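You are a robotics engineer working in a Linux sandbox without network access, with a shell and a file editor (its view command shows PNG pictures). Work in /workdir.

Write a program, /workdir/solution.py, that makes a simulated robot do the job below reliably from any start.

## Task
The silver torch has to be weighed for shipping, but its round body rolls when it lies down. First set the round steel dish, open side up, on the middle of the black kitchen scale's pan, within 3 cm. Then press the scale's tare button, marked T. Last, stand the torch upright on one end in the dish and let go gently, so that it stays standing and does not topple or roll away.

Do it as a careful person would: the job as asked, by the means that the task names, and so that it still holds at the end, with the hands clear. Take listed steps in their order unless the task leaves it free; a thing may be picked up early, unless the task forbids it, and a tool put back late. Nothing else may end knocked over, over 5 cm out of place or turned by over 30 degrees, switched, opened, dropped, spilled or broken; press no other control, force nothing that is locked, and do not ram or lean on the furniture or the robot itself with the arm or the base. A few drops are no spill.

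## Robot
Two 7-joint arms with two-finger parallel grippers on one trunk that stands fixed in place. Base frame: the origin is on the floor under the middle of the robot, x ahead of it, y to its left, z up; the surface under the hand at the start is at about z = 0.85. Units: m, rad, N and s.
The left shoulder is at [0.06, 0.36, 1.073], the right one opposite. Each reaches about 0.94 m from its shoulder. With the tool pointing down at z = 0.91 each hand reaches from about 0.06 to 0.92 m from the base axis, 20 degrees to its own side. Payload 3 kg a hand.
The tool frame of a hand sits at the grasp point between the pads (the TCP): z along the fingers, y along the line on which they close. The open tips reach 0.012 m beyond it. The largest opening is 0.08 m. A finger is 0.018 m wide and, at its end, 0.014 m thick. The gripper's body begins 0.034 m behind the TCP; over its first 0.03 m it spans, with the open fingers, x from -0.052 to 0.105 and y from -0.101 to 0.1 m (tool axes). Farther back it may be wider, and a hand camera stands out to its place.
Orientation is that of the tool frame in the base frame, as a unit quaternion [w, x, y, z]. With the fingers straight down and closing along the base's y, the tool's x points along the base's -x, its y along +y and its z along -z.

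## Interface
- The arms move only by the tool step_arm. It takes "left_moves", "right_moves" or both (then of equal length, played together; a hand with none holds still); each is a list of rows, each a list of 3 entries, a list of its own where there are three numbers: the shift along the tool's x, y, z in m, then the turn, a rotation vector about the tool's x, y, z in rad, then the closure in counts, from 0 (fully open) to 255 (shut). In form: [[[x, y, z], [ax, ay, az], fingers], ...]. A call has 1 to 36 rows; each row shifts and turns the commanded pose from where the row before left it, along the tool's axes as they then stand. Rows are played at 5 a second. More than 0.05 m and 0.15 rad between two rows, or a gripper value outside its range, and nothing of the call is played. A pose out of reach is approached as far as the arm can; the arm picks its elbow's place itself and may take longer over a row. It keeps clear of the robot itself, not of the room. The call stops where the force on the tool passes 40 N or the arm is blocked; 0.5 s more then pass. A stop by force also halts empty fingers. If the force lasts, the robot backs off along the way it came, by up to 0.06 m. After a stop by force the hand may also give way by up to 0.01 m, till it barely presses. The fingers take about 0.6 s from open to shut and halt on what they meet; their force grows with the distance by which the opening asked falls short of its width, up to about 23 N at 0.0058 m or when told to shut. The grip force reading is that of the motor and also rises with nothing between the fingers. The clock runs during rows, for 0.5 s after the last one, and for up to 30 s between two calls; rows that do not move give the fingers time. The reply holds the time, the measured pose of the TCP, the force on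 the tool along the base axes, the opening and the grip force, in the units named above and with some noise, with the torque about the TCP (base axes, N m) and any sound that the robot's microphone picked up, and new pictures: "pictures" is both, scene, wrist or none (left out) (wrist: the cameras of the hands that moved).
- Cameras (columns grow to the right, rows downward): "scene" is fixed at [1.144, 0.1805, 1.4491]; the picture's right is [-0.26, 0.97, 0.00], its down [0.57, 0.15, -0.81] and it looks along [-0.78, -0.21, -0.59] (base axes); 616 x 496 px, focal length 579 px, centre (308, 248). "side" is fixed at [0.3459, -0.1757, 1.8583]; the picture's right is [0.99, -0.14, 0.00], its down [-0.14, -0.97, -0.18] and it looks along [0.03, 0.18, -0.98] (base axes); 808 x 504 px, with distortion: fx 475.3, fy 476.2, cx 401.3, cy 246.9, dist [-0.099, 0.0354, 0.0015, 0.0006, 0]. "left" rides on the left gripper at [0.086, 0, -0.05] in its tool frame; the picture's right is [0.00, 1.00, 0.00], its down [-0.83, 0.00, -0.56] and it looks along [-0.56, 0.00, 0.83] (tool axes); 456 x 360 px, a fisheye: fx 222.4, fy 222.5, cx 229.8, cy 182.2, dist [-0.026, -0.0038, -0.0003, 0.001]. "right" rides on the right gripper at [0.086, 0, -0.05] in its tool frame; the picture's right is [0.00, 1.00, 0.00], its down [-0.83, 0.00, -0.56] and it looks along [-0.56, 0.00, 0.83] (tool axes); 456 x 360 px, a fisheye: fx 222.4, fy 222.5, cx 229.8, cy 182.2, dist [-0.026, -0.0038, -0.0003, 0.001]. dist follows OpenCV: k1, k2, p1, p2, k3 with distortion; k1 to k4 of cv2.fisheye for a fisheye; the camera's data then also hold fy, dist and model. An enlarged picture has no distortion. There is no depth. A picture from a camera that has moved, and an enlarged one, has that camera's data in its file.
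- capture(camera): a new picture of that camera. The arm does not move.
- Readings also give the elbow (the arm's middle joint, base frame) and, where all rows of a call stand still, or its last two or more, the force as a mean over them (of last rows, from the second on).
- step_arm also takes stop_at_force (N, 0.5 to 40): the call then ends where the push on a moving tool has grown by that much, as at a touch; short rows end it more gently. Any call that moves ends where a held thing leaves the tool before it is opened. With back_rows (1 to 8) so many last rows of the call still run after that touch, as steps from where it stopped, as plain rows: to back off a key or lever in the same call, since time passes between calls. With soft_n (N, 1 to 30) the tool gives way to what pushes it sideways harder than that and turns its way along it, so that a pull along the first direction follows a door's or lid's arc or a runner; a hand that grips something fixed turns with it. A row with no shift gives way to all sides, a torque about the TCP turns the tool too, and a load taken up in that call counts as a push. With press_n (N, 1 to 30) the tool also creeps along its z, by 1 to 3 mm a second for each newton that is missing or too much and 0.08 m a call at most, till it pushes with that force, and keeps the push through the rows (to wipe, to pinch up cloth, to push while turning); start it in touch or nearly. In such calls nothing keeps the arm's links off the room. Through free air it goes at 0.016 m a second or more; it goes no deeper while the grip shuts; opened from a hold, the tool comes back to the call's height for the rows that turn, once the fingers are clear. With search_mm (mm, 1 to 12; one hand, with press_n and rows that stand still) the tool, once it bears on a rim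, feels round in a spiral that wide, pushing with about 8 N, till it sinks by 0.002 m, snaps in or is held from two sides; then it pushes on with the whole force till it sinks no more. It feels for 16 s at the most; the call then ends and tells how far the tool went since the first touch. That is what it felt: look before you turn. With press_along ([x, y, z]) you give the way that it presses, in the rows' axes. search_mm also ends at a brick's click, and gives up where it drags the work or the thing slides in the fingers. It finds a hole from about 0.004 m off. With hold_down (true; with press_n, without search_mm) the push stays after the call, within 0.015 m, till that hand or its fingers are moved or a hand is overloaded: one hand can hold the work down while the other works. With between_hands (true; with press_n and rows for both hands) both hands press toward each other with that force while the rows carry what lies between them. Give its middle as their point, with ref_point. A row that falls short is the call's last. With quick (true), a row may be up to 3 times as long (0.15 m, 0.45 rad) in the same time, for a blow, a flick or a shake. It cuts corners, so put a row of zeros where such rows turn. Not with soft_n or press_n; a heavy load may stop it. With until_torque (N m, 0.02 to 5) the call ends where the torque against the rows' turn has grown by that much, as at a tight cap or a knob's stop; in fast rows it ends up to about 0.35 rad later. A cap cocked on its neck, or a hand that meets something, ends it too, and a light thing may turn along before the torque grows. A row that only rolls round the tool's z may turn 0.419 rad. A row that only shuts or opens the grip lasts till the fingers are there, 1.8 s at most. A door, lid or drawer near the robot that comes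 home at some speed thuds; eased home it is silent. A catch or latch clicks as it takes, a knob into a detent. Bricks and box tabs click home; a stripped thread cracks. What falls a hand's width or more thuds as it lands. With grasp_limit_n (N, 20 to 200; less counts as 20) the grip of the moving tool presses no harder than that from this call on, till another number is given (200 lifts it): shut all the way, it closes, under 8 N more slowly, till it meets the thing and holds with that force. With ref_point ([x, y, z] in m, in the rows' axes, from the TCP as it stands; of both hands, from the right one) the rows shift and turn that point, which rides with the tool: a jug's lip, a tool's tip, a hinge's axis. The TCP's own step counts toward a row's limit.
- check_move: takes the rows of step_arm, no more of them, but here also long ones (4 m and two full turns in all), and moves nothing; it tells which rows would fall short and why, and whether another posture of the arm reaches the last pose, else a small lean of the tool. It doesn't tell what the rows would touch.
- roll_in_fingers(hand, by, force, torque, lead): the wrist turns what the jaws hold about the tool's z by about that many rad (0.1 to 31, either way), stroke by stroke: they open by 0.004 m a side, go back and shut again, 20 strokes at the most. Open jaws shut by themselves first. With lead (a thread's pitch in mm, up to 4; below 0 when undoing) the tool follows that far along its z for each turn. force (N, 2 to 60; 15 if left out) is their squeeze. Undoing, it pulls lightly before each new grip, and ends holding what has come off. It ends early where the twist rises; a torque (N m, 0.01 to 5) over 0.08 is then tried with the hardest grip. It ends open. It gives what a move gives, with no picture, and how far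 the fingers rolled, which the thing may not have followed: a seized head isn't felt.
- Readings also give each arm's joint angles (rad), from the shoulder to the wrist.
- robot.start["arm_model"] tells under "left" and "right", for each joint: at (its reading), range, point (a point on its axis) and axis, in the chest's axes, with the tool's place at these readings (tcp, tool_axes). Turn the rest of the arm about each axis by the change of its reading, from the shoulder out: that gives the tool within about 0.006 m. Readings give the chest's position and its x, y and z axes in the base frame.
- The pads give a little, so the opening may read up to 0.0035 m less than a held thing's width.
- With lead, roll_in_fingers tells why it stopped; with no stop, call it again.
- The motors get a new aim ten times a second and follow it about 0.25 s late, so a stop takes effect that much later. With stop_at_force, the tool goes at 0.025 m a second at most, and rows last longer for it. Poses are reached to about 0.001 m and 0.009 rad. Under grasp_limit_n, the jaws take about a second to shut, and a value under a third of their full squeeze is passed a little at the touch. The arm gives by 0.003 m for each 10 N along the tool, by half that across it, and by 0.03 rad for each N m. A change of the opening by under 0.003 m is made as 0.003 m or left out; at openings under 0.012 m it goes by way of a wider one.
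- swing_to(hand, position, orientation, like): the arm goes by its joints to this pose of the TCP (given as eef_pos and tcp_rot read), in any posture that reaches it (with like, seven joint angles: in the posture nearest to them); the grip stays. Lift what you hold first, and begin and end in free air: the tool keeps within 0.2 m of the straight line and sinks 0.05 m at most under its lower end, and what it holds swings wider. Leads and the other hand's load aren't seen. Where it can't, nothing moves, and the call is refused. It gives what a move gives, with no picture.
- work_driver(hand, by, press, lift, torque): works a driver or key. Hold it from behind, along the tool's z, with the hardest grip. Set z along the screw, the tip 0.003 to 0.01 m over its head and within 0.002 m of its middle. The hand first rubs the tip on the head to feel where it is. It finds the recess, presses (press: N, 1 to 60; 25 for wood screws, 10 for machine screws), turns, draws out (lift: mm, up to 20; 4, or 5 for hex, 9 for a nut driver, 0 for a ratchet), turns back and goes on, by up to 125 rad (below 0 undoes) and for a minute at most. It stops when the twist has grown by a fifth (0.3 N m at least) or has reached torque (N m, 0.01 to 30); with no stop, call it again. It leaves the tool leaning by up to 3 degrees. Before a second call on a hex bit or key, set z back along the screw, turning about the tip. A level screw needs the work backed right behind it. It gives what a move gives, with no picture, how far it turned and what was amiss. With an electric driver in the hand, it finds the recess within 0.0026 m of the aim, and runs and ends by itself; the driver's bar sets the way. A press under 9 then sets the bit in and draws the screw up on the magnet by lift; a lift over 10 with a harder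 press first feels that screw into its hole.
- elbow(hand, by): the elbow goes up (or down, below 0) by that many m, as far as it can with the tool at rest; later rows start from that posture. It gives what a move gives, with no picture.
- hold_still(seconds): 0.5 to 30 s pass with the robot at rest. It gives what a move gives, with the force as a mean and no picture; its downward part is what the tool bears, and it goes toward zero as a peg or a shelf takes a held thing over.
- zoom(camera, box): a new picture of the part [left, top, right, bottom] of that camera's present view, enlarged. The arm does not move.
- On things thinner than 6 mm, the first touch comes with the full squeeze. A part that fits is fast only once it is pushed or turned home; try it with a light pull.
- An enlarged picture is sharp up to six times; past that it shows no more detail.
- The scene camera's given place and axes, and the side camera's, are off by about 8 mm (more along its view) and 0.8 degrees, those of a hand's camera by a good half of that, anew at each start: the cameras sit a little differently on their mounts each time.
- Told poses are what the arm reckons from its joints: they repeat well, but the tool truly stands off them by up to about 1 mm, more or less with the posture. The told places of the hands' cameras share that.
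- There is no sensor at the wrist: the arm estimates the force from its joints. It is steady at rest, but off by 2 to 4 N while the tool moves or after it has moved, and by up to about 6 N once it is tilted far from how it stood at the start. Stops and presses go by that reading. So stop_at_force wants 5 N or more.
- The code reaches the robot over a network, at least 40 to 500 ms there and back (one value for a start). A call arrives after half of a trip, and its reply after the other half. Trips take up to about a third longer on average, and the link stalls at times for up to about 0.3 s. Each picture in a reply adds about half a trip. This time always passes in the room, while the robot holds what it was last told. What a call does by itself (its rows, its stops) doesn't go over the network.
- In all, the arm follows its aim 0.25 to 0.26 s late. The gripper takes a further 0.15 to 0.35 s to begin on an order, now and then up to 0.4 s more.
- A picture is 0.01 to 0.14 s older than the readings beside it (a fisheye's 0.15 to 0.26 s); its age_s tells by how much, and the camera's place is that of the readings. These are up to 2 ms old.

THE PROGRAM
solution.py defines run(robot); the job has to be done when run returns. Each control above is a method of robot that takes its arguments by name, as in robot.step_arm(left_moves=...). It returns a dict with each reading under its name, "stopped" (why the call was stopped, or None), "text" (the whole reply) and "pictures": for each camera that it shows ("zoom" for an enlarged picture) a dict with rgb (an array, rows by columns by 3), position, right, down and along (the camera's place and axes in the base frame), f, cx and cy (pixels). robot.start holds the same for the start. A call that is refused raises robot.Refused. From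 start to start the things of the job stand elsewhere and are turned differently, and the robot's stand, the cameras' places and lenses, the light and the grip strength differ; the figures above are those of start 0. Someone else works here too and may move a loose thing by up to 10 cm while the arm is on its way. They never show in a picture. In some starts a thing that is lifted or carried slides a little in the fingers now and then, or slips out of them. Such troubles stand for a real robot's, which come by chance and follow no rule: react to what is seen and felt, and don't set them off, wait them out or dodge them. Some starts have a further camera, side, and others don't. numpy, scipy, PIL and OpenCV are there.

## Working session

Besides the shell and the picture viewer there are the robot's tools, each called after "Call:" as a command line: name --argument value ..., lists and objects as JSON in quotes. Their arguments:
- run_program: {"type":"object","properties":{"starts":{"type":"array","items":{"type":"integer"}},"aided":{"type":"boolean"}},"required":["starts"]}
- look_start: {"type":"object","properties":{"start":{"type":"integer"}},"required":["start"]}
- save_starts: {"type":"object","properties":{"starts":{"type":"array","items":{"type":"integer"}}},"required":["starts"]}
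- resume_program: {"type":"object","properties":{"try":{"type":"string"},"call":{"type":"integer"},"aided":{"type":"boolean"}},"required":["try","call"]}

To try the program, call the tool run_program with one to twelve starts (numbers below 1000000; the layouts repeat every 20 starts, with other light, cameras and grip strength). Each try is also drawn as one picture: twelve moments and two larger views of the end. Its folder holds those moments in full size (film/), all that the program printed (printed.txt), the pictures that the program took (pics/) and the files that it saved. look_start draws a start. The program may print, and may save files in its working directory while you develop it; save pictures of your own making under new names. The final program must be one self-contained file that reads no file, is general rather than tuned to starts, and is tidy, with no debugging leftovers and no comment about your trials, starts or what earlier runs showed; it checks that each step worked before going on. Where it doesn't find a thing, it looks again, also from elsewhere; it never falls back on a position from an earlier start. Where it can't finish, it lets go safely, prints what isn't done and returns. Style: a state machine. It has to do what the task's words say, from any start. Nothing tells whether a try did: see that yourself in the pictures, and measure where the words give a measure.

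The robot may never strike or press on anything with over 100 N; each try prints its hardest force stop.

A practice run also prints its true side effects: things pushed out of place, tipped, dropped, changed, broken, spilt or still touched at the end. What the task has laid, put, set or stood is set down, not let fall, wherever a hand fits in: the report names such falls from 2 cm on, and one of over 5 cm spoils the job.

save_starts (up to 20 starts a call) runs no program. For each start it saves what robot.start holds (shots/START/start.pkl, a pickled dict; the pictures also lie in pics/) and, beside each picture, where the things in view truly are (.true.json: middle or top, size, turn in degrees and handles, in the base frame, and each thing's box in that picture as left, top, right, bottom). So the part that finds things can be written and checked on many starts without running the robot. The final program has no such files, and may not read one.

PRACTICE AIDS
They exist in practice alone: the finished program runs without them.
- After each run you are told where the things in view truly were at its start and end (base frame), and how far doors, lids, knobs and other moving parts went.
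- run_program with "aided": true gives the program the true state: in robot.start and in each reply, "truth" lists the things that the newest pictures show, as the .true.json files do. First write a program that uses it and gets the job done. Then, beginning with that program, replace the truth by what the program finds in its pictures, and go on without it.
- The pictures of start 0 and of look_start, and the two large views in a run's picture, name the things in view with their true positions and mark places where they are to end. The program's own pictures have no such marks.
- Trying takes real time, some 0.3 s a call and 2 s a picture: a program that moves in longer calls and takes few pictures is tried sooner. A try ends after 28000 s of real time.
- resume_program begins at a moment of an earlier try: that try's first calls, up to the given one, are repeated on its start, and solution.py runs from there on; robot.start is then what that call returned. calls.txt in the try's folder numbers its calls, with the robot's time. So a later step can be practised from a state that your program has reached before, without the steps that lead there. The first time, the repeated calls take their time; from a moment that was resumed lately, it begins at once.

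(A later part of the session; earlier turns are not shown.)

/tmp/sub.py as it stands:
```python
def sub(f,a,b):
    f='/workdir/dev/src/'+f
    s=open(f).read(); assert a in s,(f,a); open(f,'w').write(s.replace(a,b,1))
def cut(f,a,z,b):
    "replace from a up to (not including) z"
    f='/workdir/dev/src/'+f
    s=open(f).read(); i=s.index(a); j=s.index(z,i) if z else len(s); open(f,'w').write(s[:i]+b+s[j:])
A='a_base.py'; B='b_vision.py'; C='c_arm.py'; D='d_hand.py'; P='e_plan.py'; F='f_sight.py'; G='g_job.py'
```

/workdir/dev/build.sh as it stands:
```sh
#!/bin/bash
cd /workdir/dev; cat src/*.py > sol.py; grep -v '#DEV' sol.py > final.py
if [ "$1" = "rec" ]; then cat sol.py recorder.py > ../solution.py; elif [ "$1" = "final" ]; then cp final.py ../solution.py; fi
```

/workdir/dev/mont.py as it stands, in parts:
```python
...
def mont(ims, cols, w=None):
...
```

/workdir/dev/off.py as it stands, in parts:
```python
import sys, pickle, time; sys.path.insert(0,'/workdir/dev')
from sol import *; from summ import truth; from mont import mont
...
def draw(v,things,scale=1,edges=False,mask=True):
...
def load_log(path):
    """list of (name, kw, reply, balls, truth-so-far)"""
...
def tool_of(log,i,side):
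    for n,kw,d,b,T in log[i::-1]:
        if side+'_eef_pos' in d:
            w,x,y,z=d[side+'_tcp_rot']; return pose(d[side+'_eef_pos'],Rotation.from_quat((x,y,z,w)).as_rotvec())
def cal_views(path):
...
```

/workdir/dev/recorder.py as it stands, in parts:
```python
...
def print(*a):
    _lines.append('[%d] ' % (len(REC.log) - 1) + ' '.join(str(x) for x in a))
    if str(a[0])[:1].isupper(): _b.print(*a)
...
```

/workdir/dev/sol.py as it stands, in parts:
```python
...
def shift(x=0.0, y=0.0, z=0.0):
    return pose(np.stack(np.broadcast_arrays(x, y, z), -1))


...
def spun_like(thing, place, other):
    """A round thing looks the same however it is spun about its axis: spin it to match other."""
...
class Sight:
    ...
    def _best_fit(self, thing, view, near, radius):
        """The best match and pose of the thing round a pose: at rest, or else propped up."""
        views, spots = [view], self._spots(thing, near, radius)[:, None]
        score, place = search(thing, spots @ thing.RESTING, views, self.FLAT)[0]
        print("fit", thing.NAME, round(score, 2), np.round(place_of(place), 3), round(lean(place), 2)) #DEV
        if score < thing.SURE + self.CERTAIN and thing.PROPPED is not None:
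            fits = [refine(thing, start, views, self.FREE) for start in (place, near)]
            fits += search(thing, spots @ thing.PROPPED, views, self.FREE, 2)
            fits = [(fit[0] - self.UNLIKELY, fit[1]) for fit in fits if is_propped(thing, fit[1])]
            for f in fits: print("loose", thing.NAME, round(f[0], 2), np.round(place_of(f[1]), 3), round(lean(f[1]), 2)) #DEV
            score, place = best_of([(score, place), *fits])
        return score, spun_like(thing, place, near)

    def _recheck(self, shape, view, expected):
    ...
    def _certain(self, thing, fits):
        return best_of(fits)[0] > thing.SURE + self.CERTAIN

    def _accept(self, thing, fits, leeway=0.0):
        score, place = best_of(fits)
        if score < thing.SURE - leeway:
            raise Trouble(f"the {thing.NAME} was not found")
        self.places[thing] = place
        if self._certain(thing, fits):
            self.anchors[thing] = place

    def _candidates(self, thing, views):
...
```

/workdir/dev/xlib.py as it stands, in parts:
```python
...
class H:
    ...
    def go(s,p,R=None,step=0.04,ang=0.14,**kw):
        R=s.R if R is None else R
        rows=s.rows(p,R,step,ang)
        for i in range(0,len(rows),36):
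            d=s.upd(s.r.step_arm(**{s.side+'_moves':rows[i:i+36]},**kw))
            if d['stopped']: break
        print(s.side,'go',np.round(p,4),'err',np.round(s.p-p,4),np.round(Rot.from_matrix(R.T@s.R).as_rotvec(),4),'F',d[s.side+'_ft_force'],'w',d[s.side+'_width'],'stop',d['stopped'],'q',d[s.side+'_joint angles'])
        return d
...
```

Call:
run_program --starts '[4906,5108]' --aided true

```text
start 4906: the program ran to its end; ended at 279 s after 187 calls; force stops 0; side effects: none; picture: runs/031_start4906/film.png
truly, at the start (base frame, m): steel parts dish middle [0.434, 0.144, 0.871], turned -105.0 degrees; kitchen scale pan top [0.728, 0.131, 0.868], turned -87.0 degrees; kitchen scale tare button middle [0.627, 0.07, 0.869], slid to -0.0 (shut 0.0, open 0.002); torch middle [0.48, -0.302, 0.872], turned 135.0 degrees; parts dish top [0.434, 0.144, 0.864], turned -105.0 degrees; lid middle [0.64, -0.46, 1.06], turned -70.0 degrees; ink pad middle [0.69, -0.14, 0.858], turned -94.0 degrees; rubber stamp middle [0.63, -0.04, 0.889], turned -82.0 degrees; index card middle [0.63, -0.32, 0.851], turned -85.0 degrees; water bottle middle [0.64, -0.46, 0.956], turned -70.0 degrees; pen middle [0.69, 0.27, 0.855], turned -10.0 degrees; kitchen scale middle [0.71, 0.13, 0.859], turned -87.0 degrees; demo flyer middle [0.485, 0.52, 0.85], its own corners [[0.401, 0.423, 0.85], [0.548, 0.408, 0.85], [0.57, 0.617, 0.85], [0.423, 0.632, 0.85]], 100% lying open; pencil middle [0.873, -0.117, 0.927], turned -90.0 degrees; grey laptop right key middle [0.725, 0.423, 0.873], slid to -0.0 (shut 0.0, open 0.002); pencil middle [0.887, -0.117, 0.927], turned -90.0 degrees
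truly, at the end (base frame, m): steel parts dish middle [0.736, 0.123, 0.889], turned -157.0 degrees; kitchen scale pan top [0.728, 0.131, 0.868], turned -87.0 degrees; kitchen scale tare button middle [0.627, 0.07, 0.869], slid to -0.0 (shut 0.0, open 0.002); torch middle [0.741, 0.119, 0.964], turned -17.0 degrees; parts dish top [0.736, 0.123, 0.882], turned -157.0 degrees; water bottle middle [0.64, -0.46, 0.956], turned -70.0 degrees; index card middle [0.63, -0.32, 0.851], turned -85.0 degrees; pen middle [0.69, 0.27, 0.855], turned -10.0 degrees; demo flyer middle [0.485, 0.52, 0.85], its own corners [[0.401, 0.423, 0.85], [0.548, 0.408, 0.85], [0.57, 0.617, 0.85], [0.423, 0.632, 0.85]], 100% lying open; rubber stamp middle [0.63, -0.04, 0.889], turned -82.0 degrees; ink pad middle [0.69, -0.14, 0.858], turned -94.0 degrees
truly, parts that move: kitchen scale tare button slides from 0 (shut) to 2 (open) mm: -0 at the start, -0 to 1.4 on the way, -0 at the end; grey laptop right key slides from 0 (shut) to 2 (open) mm: -0 at the start, -0 to -0 on the way, -0 at the end; right cupboard left door turns from 0 (shut) to 100 (open) degrees: 0 at the start, 0 to 0 on the way, 0 at the end; grey laptop shift key slides from 0 (shut) to 2 (open) mm: -0 at the start, -0 to -0 on the way, -0 at the end; grey laptop enter key slides from 0 (shut) to 2 (open) mm: -0 at the start, -0 to -0 on the way, -0 at the end; grey laptop backslash key slides from 0 (shut) to 2 (open) mm: -0 at the start, -0 to -0 on the way, -0 at the end; grey laptop backspace key slides from 0 (shut) to 2 (open) mm: -0 at the start, -0 to -0 on the way, -0 at the end; grey laptop ctrl key slides from 0 (shut) to 2 (open) mm: -0 at the start, -0 to -0 on the way, -0 at the end
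Injected 0.0296
Setback in carry: the torch is no longer seen to lie well in the fingers
Done: the dish is on the pan, the scale is tared and the torch stands in the dish.

start 5108: the program ran to its end; ended at 302 s after 211 calls; force stops 0; side effects: none; picture: runs/031_start5108/film.png
truly, at the start (base frame, m): steel parts dish middle [0.485, 0.277, 0.871], turned 96.0 degrees; kitchen scale pan top [0.728, 0.131, 0.868], turned -87.0 degrees; kitchen scale tare button middle [0.627, 0.07, 0.869], slid to -0.0 (shut 0.0, open 0.002); torch middle [0.464, 0.007, 0.872], turned -160.0 degrees; parts dish top [0.485, 0.277, 0.864], turned 96.0 degrees; rubber stamp middle [0.63, -0.04, 0.889], turned -82.0 degrees; ink pad middle [0.69, -0.14, 0.858], turned -94.0 degrees; pencil middle [0.873, -0.117, 0.927], turned -90.0 degrees; kitchen scale middle [0.71, 0.13, 0.859], turned -87.0 degrees; pencil middle [0.887, -0.117, 0.927], turned -90.0 degrees; demo flyer middle [0.485, 0.52, 0.85], its own corners [[0.401, 0.423, 0.85], [0.548, 0.408, 0.85], [0.57, 0.617, 0.85], [0.423, 0.632, 0.85]], 100% lying open; pen middle [0.69, 0.27, 0.855], turned -10.0 degrees; pen pot middle [0.88, -0.1, 0.899], turned -90.0 degrees; grey laptop right key middle [0.725, 0.423, 0.873], slid to -0.0 (shut 0.0, open 0.002); grey laptop down key middle [0.725, 0.441, 0.873], slid to -0.0 (shut 0.0, open 0.002); grey laptop up key middle [0.724, 0.459, 0.873], slid to -0.0 (shut 0.0, open 0.002)
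truly, at the end (base frame, m): steel parts dish middle [0.728, 0.131, 0.889], turned 55.0 degrees; kitchen scale pan top [0.728, 0.131, 0.868], turned -87.0 degrees; kitchen scale tare button middle [0.627, 0.07, 0.869], slid to -0.0 (shut 0.0, open 0.002); torch middle [0.718, 0.123, 0.964], turned 42.0 degrees; parts dish top [0.728, 0.131, 0.882], turned 55.0 degrees; lid middle [0.64, -0.46, 1.06], turned -70.0 degrees; water bottle middle [0.64, -0.46, 0.956], turned -70.0 degrees; index card middle [0.63, -0.32, 0.851], turned -85.0 degrees; pen middle [0.69, 0.27, 0.855], turned -10.0 degrees; demo flyer middle [0.485, 0.52, 0.85], its own corners [[0.401, 0.423, 0.85], [0.548, 0.408, 0.85], [0.57, 0.617, 0.85], [0.423, 0.632, 0.85]], 100% lying open; rubber stamp middle [0.63, -0.04, 0.889], turned -82.0 degrees; ink pad middle [0.69, -0.14, 0.858], turned -94.0 degrees
truly, parts that move: kitchen scale tare button slides from 0 (shut) to 2 (open) mm: -0 at the start, -0 to 1.6 on the way, -0 at the end; grey laptop right key slides from 0 (shut) to 2 (open) mm: -0 at the start, -0 to -0 on the way, -0 at the end; grey laptop down key slides from 0 (shut) to 2 (open) mm: -0 at the start, -0 to -0 on the way, -0 at the end; grey laptop up key slides from 0 (shut) to 2 (open) mm: -0 at the start, -0 to -0 on the way, -0 at the end; grey laptop end key slides from 0 (shut) to 2 (open) mm: -0 at the start, -0 to -0 on the way, -0 at the end; grey laptop pgdn key slides from 0 (shut) to 2 (open) mm: -0 at the start, -0 to -0 on the way, -0 at the end; grey laptop left key slides from 0 (shut) to 2 (open) mm: -0 at the start, -0 to -0 on the way, -0 at the end; grey laptop shift key slides from 0 (shut) to 2 (open) mm: -0 at the start, -0 to -0 on the way, -0 at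 the end
Setback in take: stopped in row 11 (left hand): the force on the tool changed by as much as was asked; the commanded pose now lies on the row's line, as far along as the tool got
The dish is not where it was seen before.
Injected 0.0297
Setback in carry: the torch is no longer seen to lie well in the fingers
Done: the dish is on the pan, the scale is tared and the torch stands in the dish.
```

```bash
cd /workdir; for s in 4906 5108; do grep -A7 Injected runs/031_start$s/detail.txt | cut -c1-160; done; grep -B8 -A3 "Setback in take" runs/031_start5108/detail.txt | cut -c1-160; python - <<'EOF'
import sys; sys.path.insert(0,'/workdir/dev')
from off import *
for s in (4906,5108):
    log=load_log('/workdir/runs/031_start%d'%s)
    n=[int(l[1:l.index(']')]) for l in open('/workdir/runs/031_start%d/detail.txt'%s) if 'Injected' in l][0]
    for i in range(n-2,n+13):
        nm,kw,d,b,T=log[i]; t=T.get('torch')
        side=kw.get('hand') or ('left' if 'left_moves' in kw else 'right')
        print(i,nm,kw.get('camera'),(d.get('stopped') or '')[:50],d.get(side+'_eef_pos'),d.get(side+'_ft_force'),t and (np.round(t['centre'],3),t['yaw'],t['tilt']))
EOF
```

```text
[127] Injected 0.0296
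[128] held 0.38 0.17 [-0.0165 -0.0013  0.0053] [0.   0.13 0.03]
[128] Setback in carry: the torch is no longer seen to lie well in the fingers
[128] -- recover
[132] -- survey
[141] fit scale 0.7 [0.735 0.125 0.85 ] 0.0
[142] fit dish 0.62 [0.744 0.118 0.868] 0.0
[143] fit torch 0.58 [0.507 0.191 0.869] 1.61
[150] Injected 0.0297
[151] held 0.29 0.16 [-0.0151 -0.0014  0.0073] [0.   0.27 0.03]
[151] Setback in carry: the torch is no longer seen to lie well in the fingers
[151] -- recover
[156] -- survey
[165] fit scale 0.75 [0.726 0.128 0.85 ] 0.0
[166] fit dish 0.79 [0.724 0.129 0.868] 0.0
[167] fit torch 0.62 [ 0.444 -0.047  0.869] 1.61
[10] -- approach
[10] plan [np.float64(48.0), np.float64(48.3)] [ 0.3 -0.5  0.2  2.4 -0.2  1.2 -0. ] [-0.036 -0.055  0.031] [(0.54, 0.1, 0.94, -13), (0.73, 0.13, 0.94, -24), (0.
[13] -- close_in
[15] fit dish 0.77 [0.483 0.278 0.85 ] 0.0
[15] recheck dish 0.79 [0.001 0.002 0.   ]
[18] fit dish 0.69 [0.484 0.277 0.85 ] 0.0
[18] recheck dish 0.73 [ 0.    -0.001  0.   ]
[18] -- take
[19] Setback in take: stopped in row 11 (left hand): the force on the tool changed by as much as was asked; the commanded pose now lies on the row's line, as fa
[19] -- recover
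[19] -- survey
[28] fit scale 0.81 [0.725 0.129 0.85 ] 0.0
125 step_arm None  [0.4776, 0.2062, 1.0629] [2.1, 1.4, -3.1] (array([0.529, 0.173, 1.015]), -31.0, 148)
126 capture left  None None (array([0.529, 0.173, 1.014]), -31.0, 147)
127 zoom left  None None (array([0.529, 0.173, 1.014]), -31.0, 147)
128 capture right  None None (array([0.529, 0.173, 1.014]), -31.0, 147)
129 step_arm None  [0.4924, 0.1957, 1.0684] [-0.5, 0.6, -3.3] (array([0.451, 0.22 , 1.007]), 147.0, 58)
130 step_arm None  [0.492, 0.1955, 0.9958] [1.2, 0.7, 0.5] (array([0.451, 0.22 , 0.935]), 147.0, 58)
131 step_arm None stopped in row 7 (right hand): the force on the to [0.4928, 0.1965, 0.9912] [-1.6, 0.2, -1.5] (array([0.451, 0.222, 0.931]), 147.0, 56)
132 step_arm None  [0.4919, 0.1963, 0.9911] [-1.6, 0.5, 1.1] (array([0.504, 0.194, 0.872]), 150.0, 0)
133 step_arm None  [0.5057, 0.1869, 1.0998] [0.7, -0.3, -0.1] (array([0.504, 0.194, 0.872]), 150.0, 0)
134 step_arm None  [0.5059, 0.1876, 1.2099] [1.0, -0.4, 0.2] (array([0.504, 0.194, 0.872]), 150.0, 0)
135 swing_to None  [0.3594, -0.1802, 1.2004] [1.4, 1.8, 0.7] (array([0.504, 0.194, 0.872]), 150.0, 0)
136 step_arm None  [0.3595, -0.1801, 1.2004] [1.5, 1.6, 0.7] (array([0.504, 0.194, 0.872]), 150.0, 0)
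137 swing_to None  [0.3603, 0.1807, 1.2002] [0.2, -0.1, 0.2] (array([0.504, 0.194, 0.872]), 150.0, 0)
138 capture left  None None (array([0.504, 0.194, 0.872]), 150.0, 0)
139 capture right  None None (array([0.504, 0.194, 0.872]), 150.0, 0)
148 step_arm None  [0.5007, -0.0147, 1.0508] [1.0, -2.6, -1.0] (array([0.54 , 0.029, 0.997]), 49.0, 143)
149 capture right  None None (array([0.54 , 0.029, 0.997]), 49.0, 143)
150 zoom right  None None (array([0.54 , 0.029, 0.997]), 49.0, 143)
151 capture left  None None (array([0.54 , 0.029, 0.997]), 49.0, 143)
152 step_arm None  [0.5038, 0.0011, 1.0689] [0.0, -0.5, -1.9] (array([ 0.461, -0.029,  1.011]), -146.0, 54)
153 step_arm None  [0.5046, 0.0015, 0.9961] [-0.8, -0.6, -1.1] (array([ 0.461, -0.029,  0.938]), -146.0, 54)
154 step_arm None  [0.5045, 0.0014, 0.9242] [1.1, -1.1, 0.3] (array([ 0.443, -0.041,  0.9  ]), -146.0, 24)
155 step_arm None stopped in row 30 (left hand): the force on the to [0.5045, 0.002, 0.8682] [0.0, -0.3, 1.5] (array([ 0.441, -0.042,  0.873]), -144.0, 18)
156 step_arm None  [0.5044, 0.0019, 0.8684] [-0.5, -0.1, 0.9] (array([ 0.446, -0.048,  0.872]), -144.0, 0)
157 step_arm None  [0.517, 0.0105, 0.9774] [-0.2, -0.5, 2.2] (array([ 0.446, -0.048,  0.872]), -144.0, 0)
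158 step_arm None  [0.5161, 0.0112, 1.2092] [-1.5, -0.2, 0.5] (array([ 0.446, -0.048,  0.872]), -144.0, 0)
159 swing_to None  [0.3601, 0.1805, 1.1998] [1.1, -0.2, 2.0] (array([ 0.446, -0.048,  0.872]), -144.0, 0)
160 step_arm None  [0.3602, 0.1803, 1.1998] [1.3, -0.5, 1.8] (array([ 0.446, -0.048,  0.872]), -144.0, 0)
161 swing_to None  [0.3596, -0.1802, 1.1994] [1.3, -2.2, -0.1] (array([ 0.446, -0.048,  0.872]), -144.0, 0)
162 capture left  None None (array([ 0.446, -0.048,  0.872]), -144.0, 0)
```

```bash
cd /workdir; python - <<'EOF'
import sys; sys.path.insert(0,'/workdir/dev')
from off import *
log=load_log('/workdir/runs/031_start5108')
for i in range(11,42):
        nm,kw,d,b,T=log[i]; t=T.get('steel parts dish')
        side=kw.get('hand') or ('left' if 'left_moves' in kw else 'right')
        print(i,nm,kw.get('camera'),(d.get('stopped') or '')[:50],d.get(side+'_eef_pos'),d.get(side+'_ft_force'),t and (np.round(t['centre'],3),t['yaw'],t['tilt']))
EOF
sed -n 1,40p runs/031_start5108/detail.txt | cut -c1-150
```

```text
11 swing_to None  [0.3506, -0.4993, 1.1999] [-0.8, 0.6, 0.6] (array([0.485, 0.277, 0.871]), 96.0, 0)
12 swing_to None  [0.4257, 0.1935, 1.1497] [-0.7, -0.1, 1.1] (array([0.485, 0.277, 0.871]), 96.0, 0)
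13 check_move None  None None (array([0.485, 0.277, 0.871]), 96.0, 0)
14 step_arm None  [0.4246, 0.194, 0.9858] [-1.5, 0.0, 2.1] (array([0.485, 0.277, 0.871]), 96.0, 0)
15 capture left  None None (array([0.485, 0.277, 0.871]), 96.0, 0)
16 step_arm None  [0.4247, 0.194, 0.9858] [-1.2, -0.2, 1.5] (array([0.485, 0.277, 0.871]), 96.0, 0)
17 step_arm None  [0.442, 0.21, 0.9238] [0.9, -0.7, 1.5] (array([0.483, 0.255, 0.871]), 96.0, 0)
18 capture left  None None (array([0.482, 0.24 , 0.871]), 96.0, 0)
19 step_arm None stopped in row 11 (left hand): the force on the to [0.4429, 0.2234, 0.886] [2.0, -1.0, 2.4] (array([0.478, 0.198, 0.872]), 95.0, 2)
20 step_arm None  [0.4209, 0.1972, 0.9905] [0.0, 0.1, 0.4] (array([0.477, 0.197, 0.871]), 95.0, 0)
21 step_arm None  [0.4209, 0.1987, 1.2103] [-0.2, 0.7, 0.5] (array([0.477, 0.197, 0.871]), 95.0, 0)
22 swing_to None  [0.3598, 0.1801, 1.2001] [1.5, 0.4, 0.4] (array([0.477, 0.197, 0.871]), 95.0, 0)
23 step_arm None  [0.3597, 0.1801, 1.2002] [1.3, 1.0, 0.8] (array([0.477, 0.197, 0.871]), 95.0, 0)
24 swing_to None  [0.3601, -0.1798, 1.2002] [-0.2, 0.0, 1.9] (array([0.477, 0.197, 0.871]), 95.0, 0)
25 capture left  None None (array([0.477, 0.197, 0.871]), 95.0, 0)
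26 capture right  None None (array([0.477, 0.197, 0.871]), 95.0, 0)
27 capture scene  None None (array([0.477, 0.197, 0.871]), 95.0, 0)
28 zoom left  None None (array([0.477, 0.197, 0.871]), 95.0, 0)
29 zoom left  None None (array([0.477, 0.197, 0.871]), 95.0, 0)
30 zoom left  None None (array([0.477, 0.197, 0.871]), 95.0, 0)
31 zoom left  None None (array([0.477, 0.197, 0.871]), 95.0, 0)
32 zoom right  None None (array([0.477, 0.197, 0.871]), 95.0, 0)
33 swing_to None  [0.3501, -0.4993, 1.2003] [-0.7, 0.1, 0.0] (array([0.477, 0.197, 0.871]), 95.0, 0)
34 swing_to None  [0.4401, 0.1017, 1.1496] [0.8, 1.0, 2.3] (array([0.477, 0.197, 0.871]), 95.0, 0)
35 check_move None  None None (array([0.477, 0.197, 0.871]), 95.0, 0)
36 step_arm None  [0.4384, 0.1028, 0.9855] [-0.1, -0.3, 2.0] (array([0.477, 0.197, 0.871]), 95.0, 0)
37 capture left  None None (array([0.477, 0.197, 0.871]), 95.0, 0)
38 step_arm None  [0.4386, 0.1029, 0.9857] [-0.1, 0.1, 1.6] (array([0.477, 0.197, 0.871]), 95.0, 0)
39 step_arm None  [0.448, 0.1208, 0.9238] [1.4, -0.5, 2.0] (array([0.477, 0.197, 0.871]), 95.0, 0)
40 capture left  None None (array([0.477, 0.197, 0.871]), 95.0, 0)
41 step_arm None  [0.4373, 0.0887, 1.0292] [1.1, -0.8, 1.1] (array([0.477, 0.197, 0.871]), 95.0, 0)
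[0] -- survey
[8] fit scale 0.84 [0.726 0.129 0.85 ] 0.0
[9] fit dish 0.86 [0.482 0.276 0.85 ] 0.0
[10] fit torch 0.63 [0.46  0.006 0.869] 1.61
[10] -- choose
[10] -- approach
[10] plan [np.float64(48.0), np.float64(48.3)] [ 0.3 -0.5  0.2  2.4 -0.2  1.2 -0. ] [-0.036 -0.055  0.031] [(0.54, 0.1, 0.94, -13), (0.73, 0.13, 0.94,
[13] -- close_in
[15] fit dish 0.77 [0.483 0.278 0.85 ] 0.0
[15] recheck dish 0.79 [0.001 0.002 0.   ]
[18] fit dish 0.69 [0.484 0.277 0.85 ] 0.0
[18] recheck dish 0.73 [ 0.    -0.001  0.   ]
[18] -- take
[19] Setback in take: stopped in row 11 (left hand): the force on the tool changed by as much as was asked; the commanded pose now lies on the row's l
[19] -- recover
[19] -- survey
[28] fit scale 0.81 [0.725 0.129 0.85 ] 0.0
[29] fit dish 0.26 [0.474 0.205 0.85 ] 0.0
[29] recheck dish 0.0 [ 0.004 -0.014  0.   ]
[30] fit dish 0.28 [0.471 0.205 0.85 ] 0.0
[30] recheck dish 0.01 [ 0.009 -0.016  0.   ]
[31] fit dish 0.87 [0.473 0.196 0.85 ] 0.0
[32] fit torch 0.59 [0.462 0.006 0.869] 1.61
[32] -- choose
[32] -- approach
[32] plan [np.float64(43.3), np.float64(43.7)] [ 0.2 -0.3  0.5  2.1 -0.2  1.4  0.3] [-0.021 -0.063  0.031] [(0.63, 0.27, 0.96, -19), (0.72, 0.13, 0.96
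[35] -- close_in
[37] fit dish 0.77 [0.474 0.197 0.85 ] 0.0
[37] recheck dish 0.78 [0.001 0.001 0.   ]
[40] fit dish 0.71 [0.474 0.198 0.85 ] 0.0
[40] recheck dish 0.73 [0.    0.001 0.   ]
[40] The dish is not where it was seen before.
[40] -- choose
[40] -- approach
[40] plan [np.float64(44.3), np.float64(36.0)] [-0.6 -0.4  1.5  2.   0.3  0.9 -1.3] [-0.064 -0.017  0.031] [(0.57, 0.07, 0.97, -4), (0.72, 0.13, 0.97,
[46] -- close_in
[48] fit dish 0.75 [0.478 0.196 0.85 ] 0.0
[48] recheck dish 0.75 [ 0.004 -0.002  0.   ]
[51] fit dish 0.79 [0.475 0.196 0.85 ] 0.0
[51] recheck dish 0.66 [-0.003 -0.     0.   ]
```

```bash
cd /workdir; python - <<'EOF'
import sys; sys.path.insert(0,'/workdir/dev')
from off import *
r='/workdir/runs/031_start5108'
log=load_log(r); ims=[]
for i,k,v,T in cal_views(r):
    if i in (15,18):
        print(i, log[i][2]['pictures'][k].get('age_s'), log[i][2].get('time_s'), log[i-1][2].get('time_s'))
        ims.append(draw(v,[(Dish,shift(0.484,0.277,0.85))],2))
cv2.imwrite('/tmp/x.png',mont(ims,2))
EOF
```

```text
15 0.169 None 46.2
18 0.183 None 49.1
```

View /tmp/x.png

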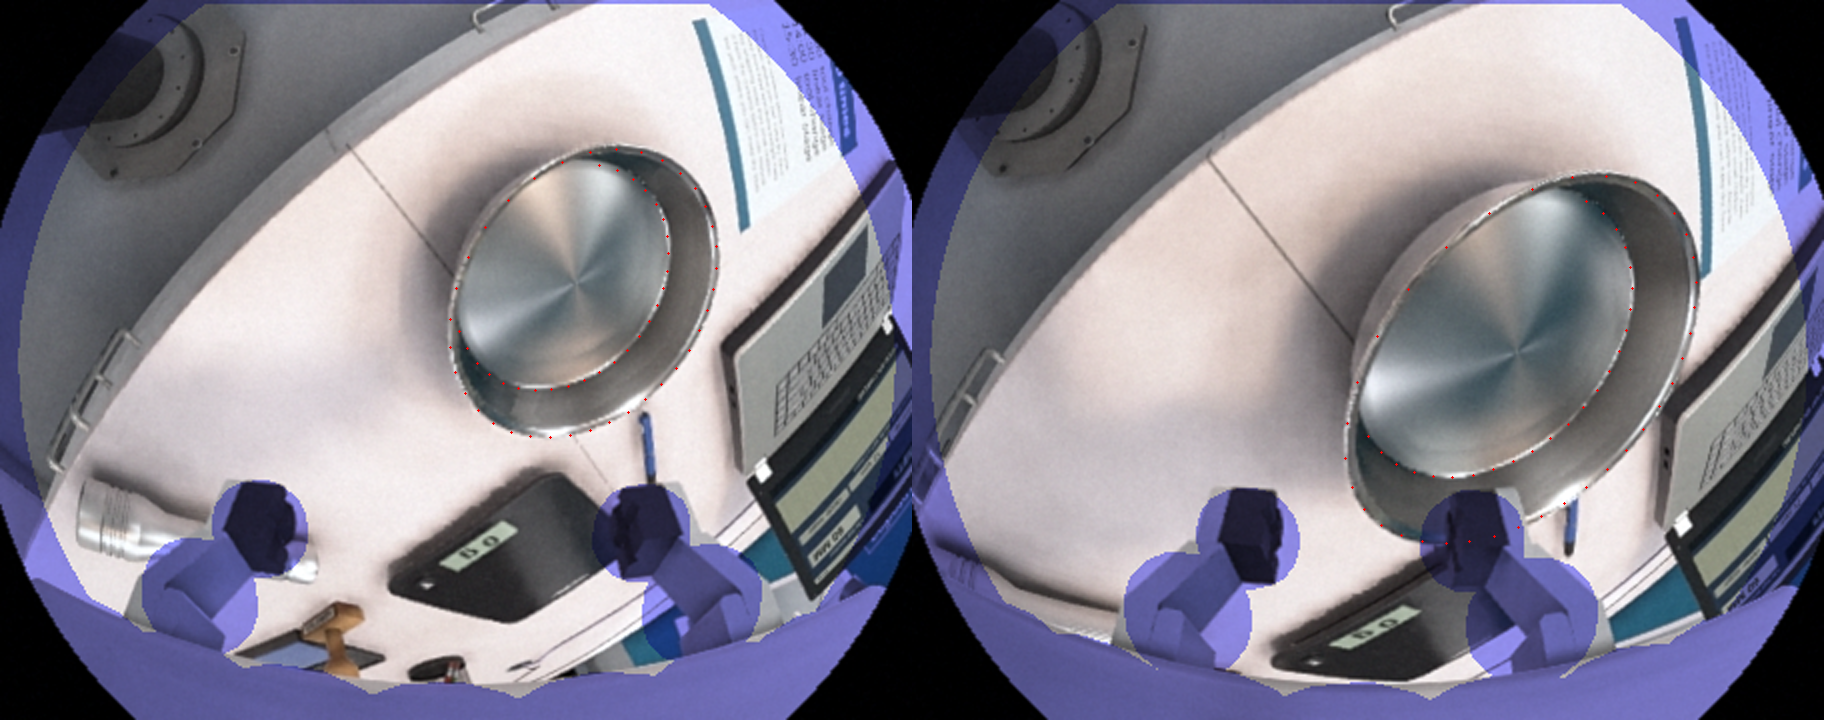

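```bash
cd /tmp; cat > e10.py <<'EOF'
from sub import *
sub(F, "        return score, spun_like(thing, place, near)\n", "        return score, place\n")
sub(F, """        self.places[thing] = place
        if self._certain(thing, fits):
            self.anchors[thing] = place
""", """        self.places[thing] = spun_like(thing, place, self.places.get(thing, place))
        if self._certain(thing, fits):
            self.anchors[thing] = self.places[thing]
""")
EOF
python e10.py; cd /workdir; dev/build.sh rec; cat dev/stats.py; grep -n spun_like dev/src/*.py
```

```text
import sys,re,glob,numpy as np,collections
S=collections.defaultdict(list)
for f in sorted(sum([glob.glob('/workdir/runs/%s*/detail.txt'%p) for p in sys.argv[1:]],[])):
    st=None; name=f.split('/')[-2][9:]; n=0
    for l in open(f):
        w=l.split()
        if len(w)<3: continue
        tag=name+w[0]
        if w[1]=='--': st=w[2]; n=0
        elif w[1] in('fit','loose'): n+=w[1]=='fit'; S[w[1],st+(str(n) if st=='close_in' else ''),w[2]].append((float(w[3]),tag))
        elif w[1]=='held': S['held',st].append((float(w[2]),tag))
        elif w[1]=='touch': S['touch dz',].append((float(w[2])*1000,tag)); S['touch lean',].append((float(w[3]),tag))
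        elif w[1]=='press': S['press',w[3]].append((float(w[2]),tag))
        elif w[1]=='glyphs': S['glyphs',w[2]].append((0,tag))
        elif w[1]=='plan': S['plan',].append((min(float(x) for x in re.findall(r'float64\((.*?)\)',l)),tag))
for k in sorted(S):
    v=sorted(S[k]); print(*k,'n=%d'%len(v),'low',' '.join('%g@%s'%x for x in v[:3]),'med %g'%v[len(v)//2][0],'max %g@%s'%v[-1])
dev/src/a_base.py:311:def spun_like(thing, place, other):
dev/src/e_plan.py:31:    goal = spun_like(Dish, pan, start)
dev/src/e_plan.py:50:    goal = spun_like(Torch, spot @ Torch.STANDING, start)
dev/src/f_sight.py:102:        self.places[thing] = spun_like(thing, place, self.places.get(thing, place))
```

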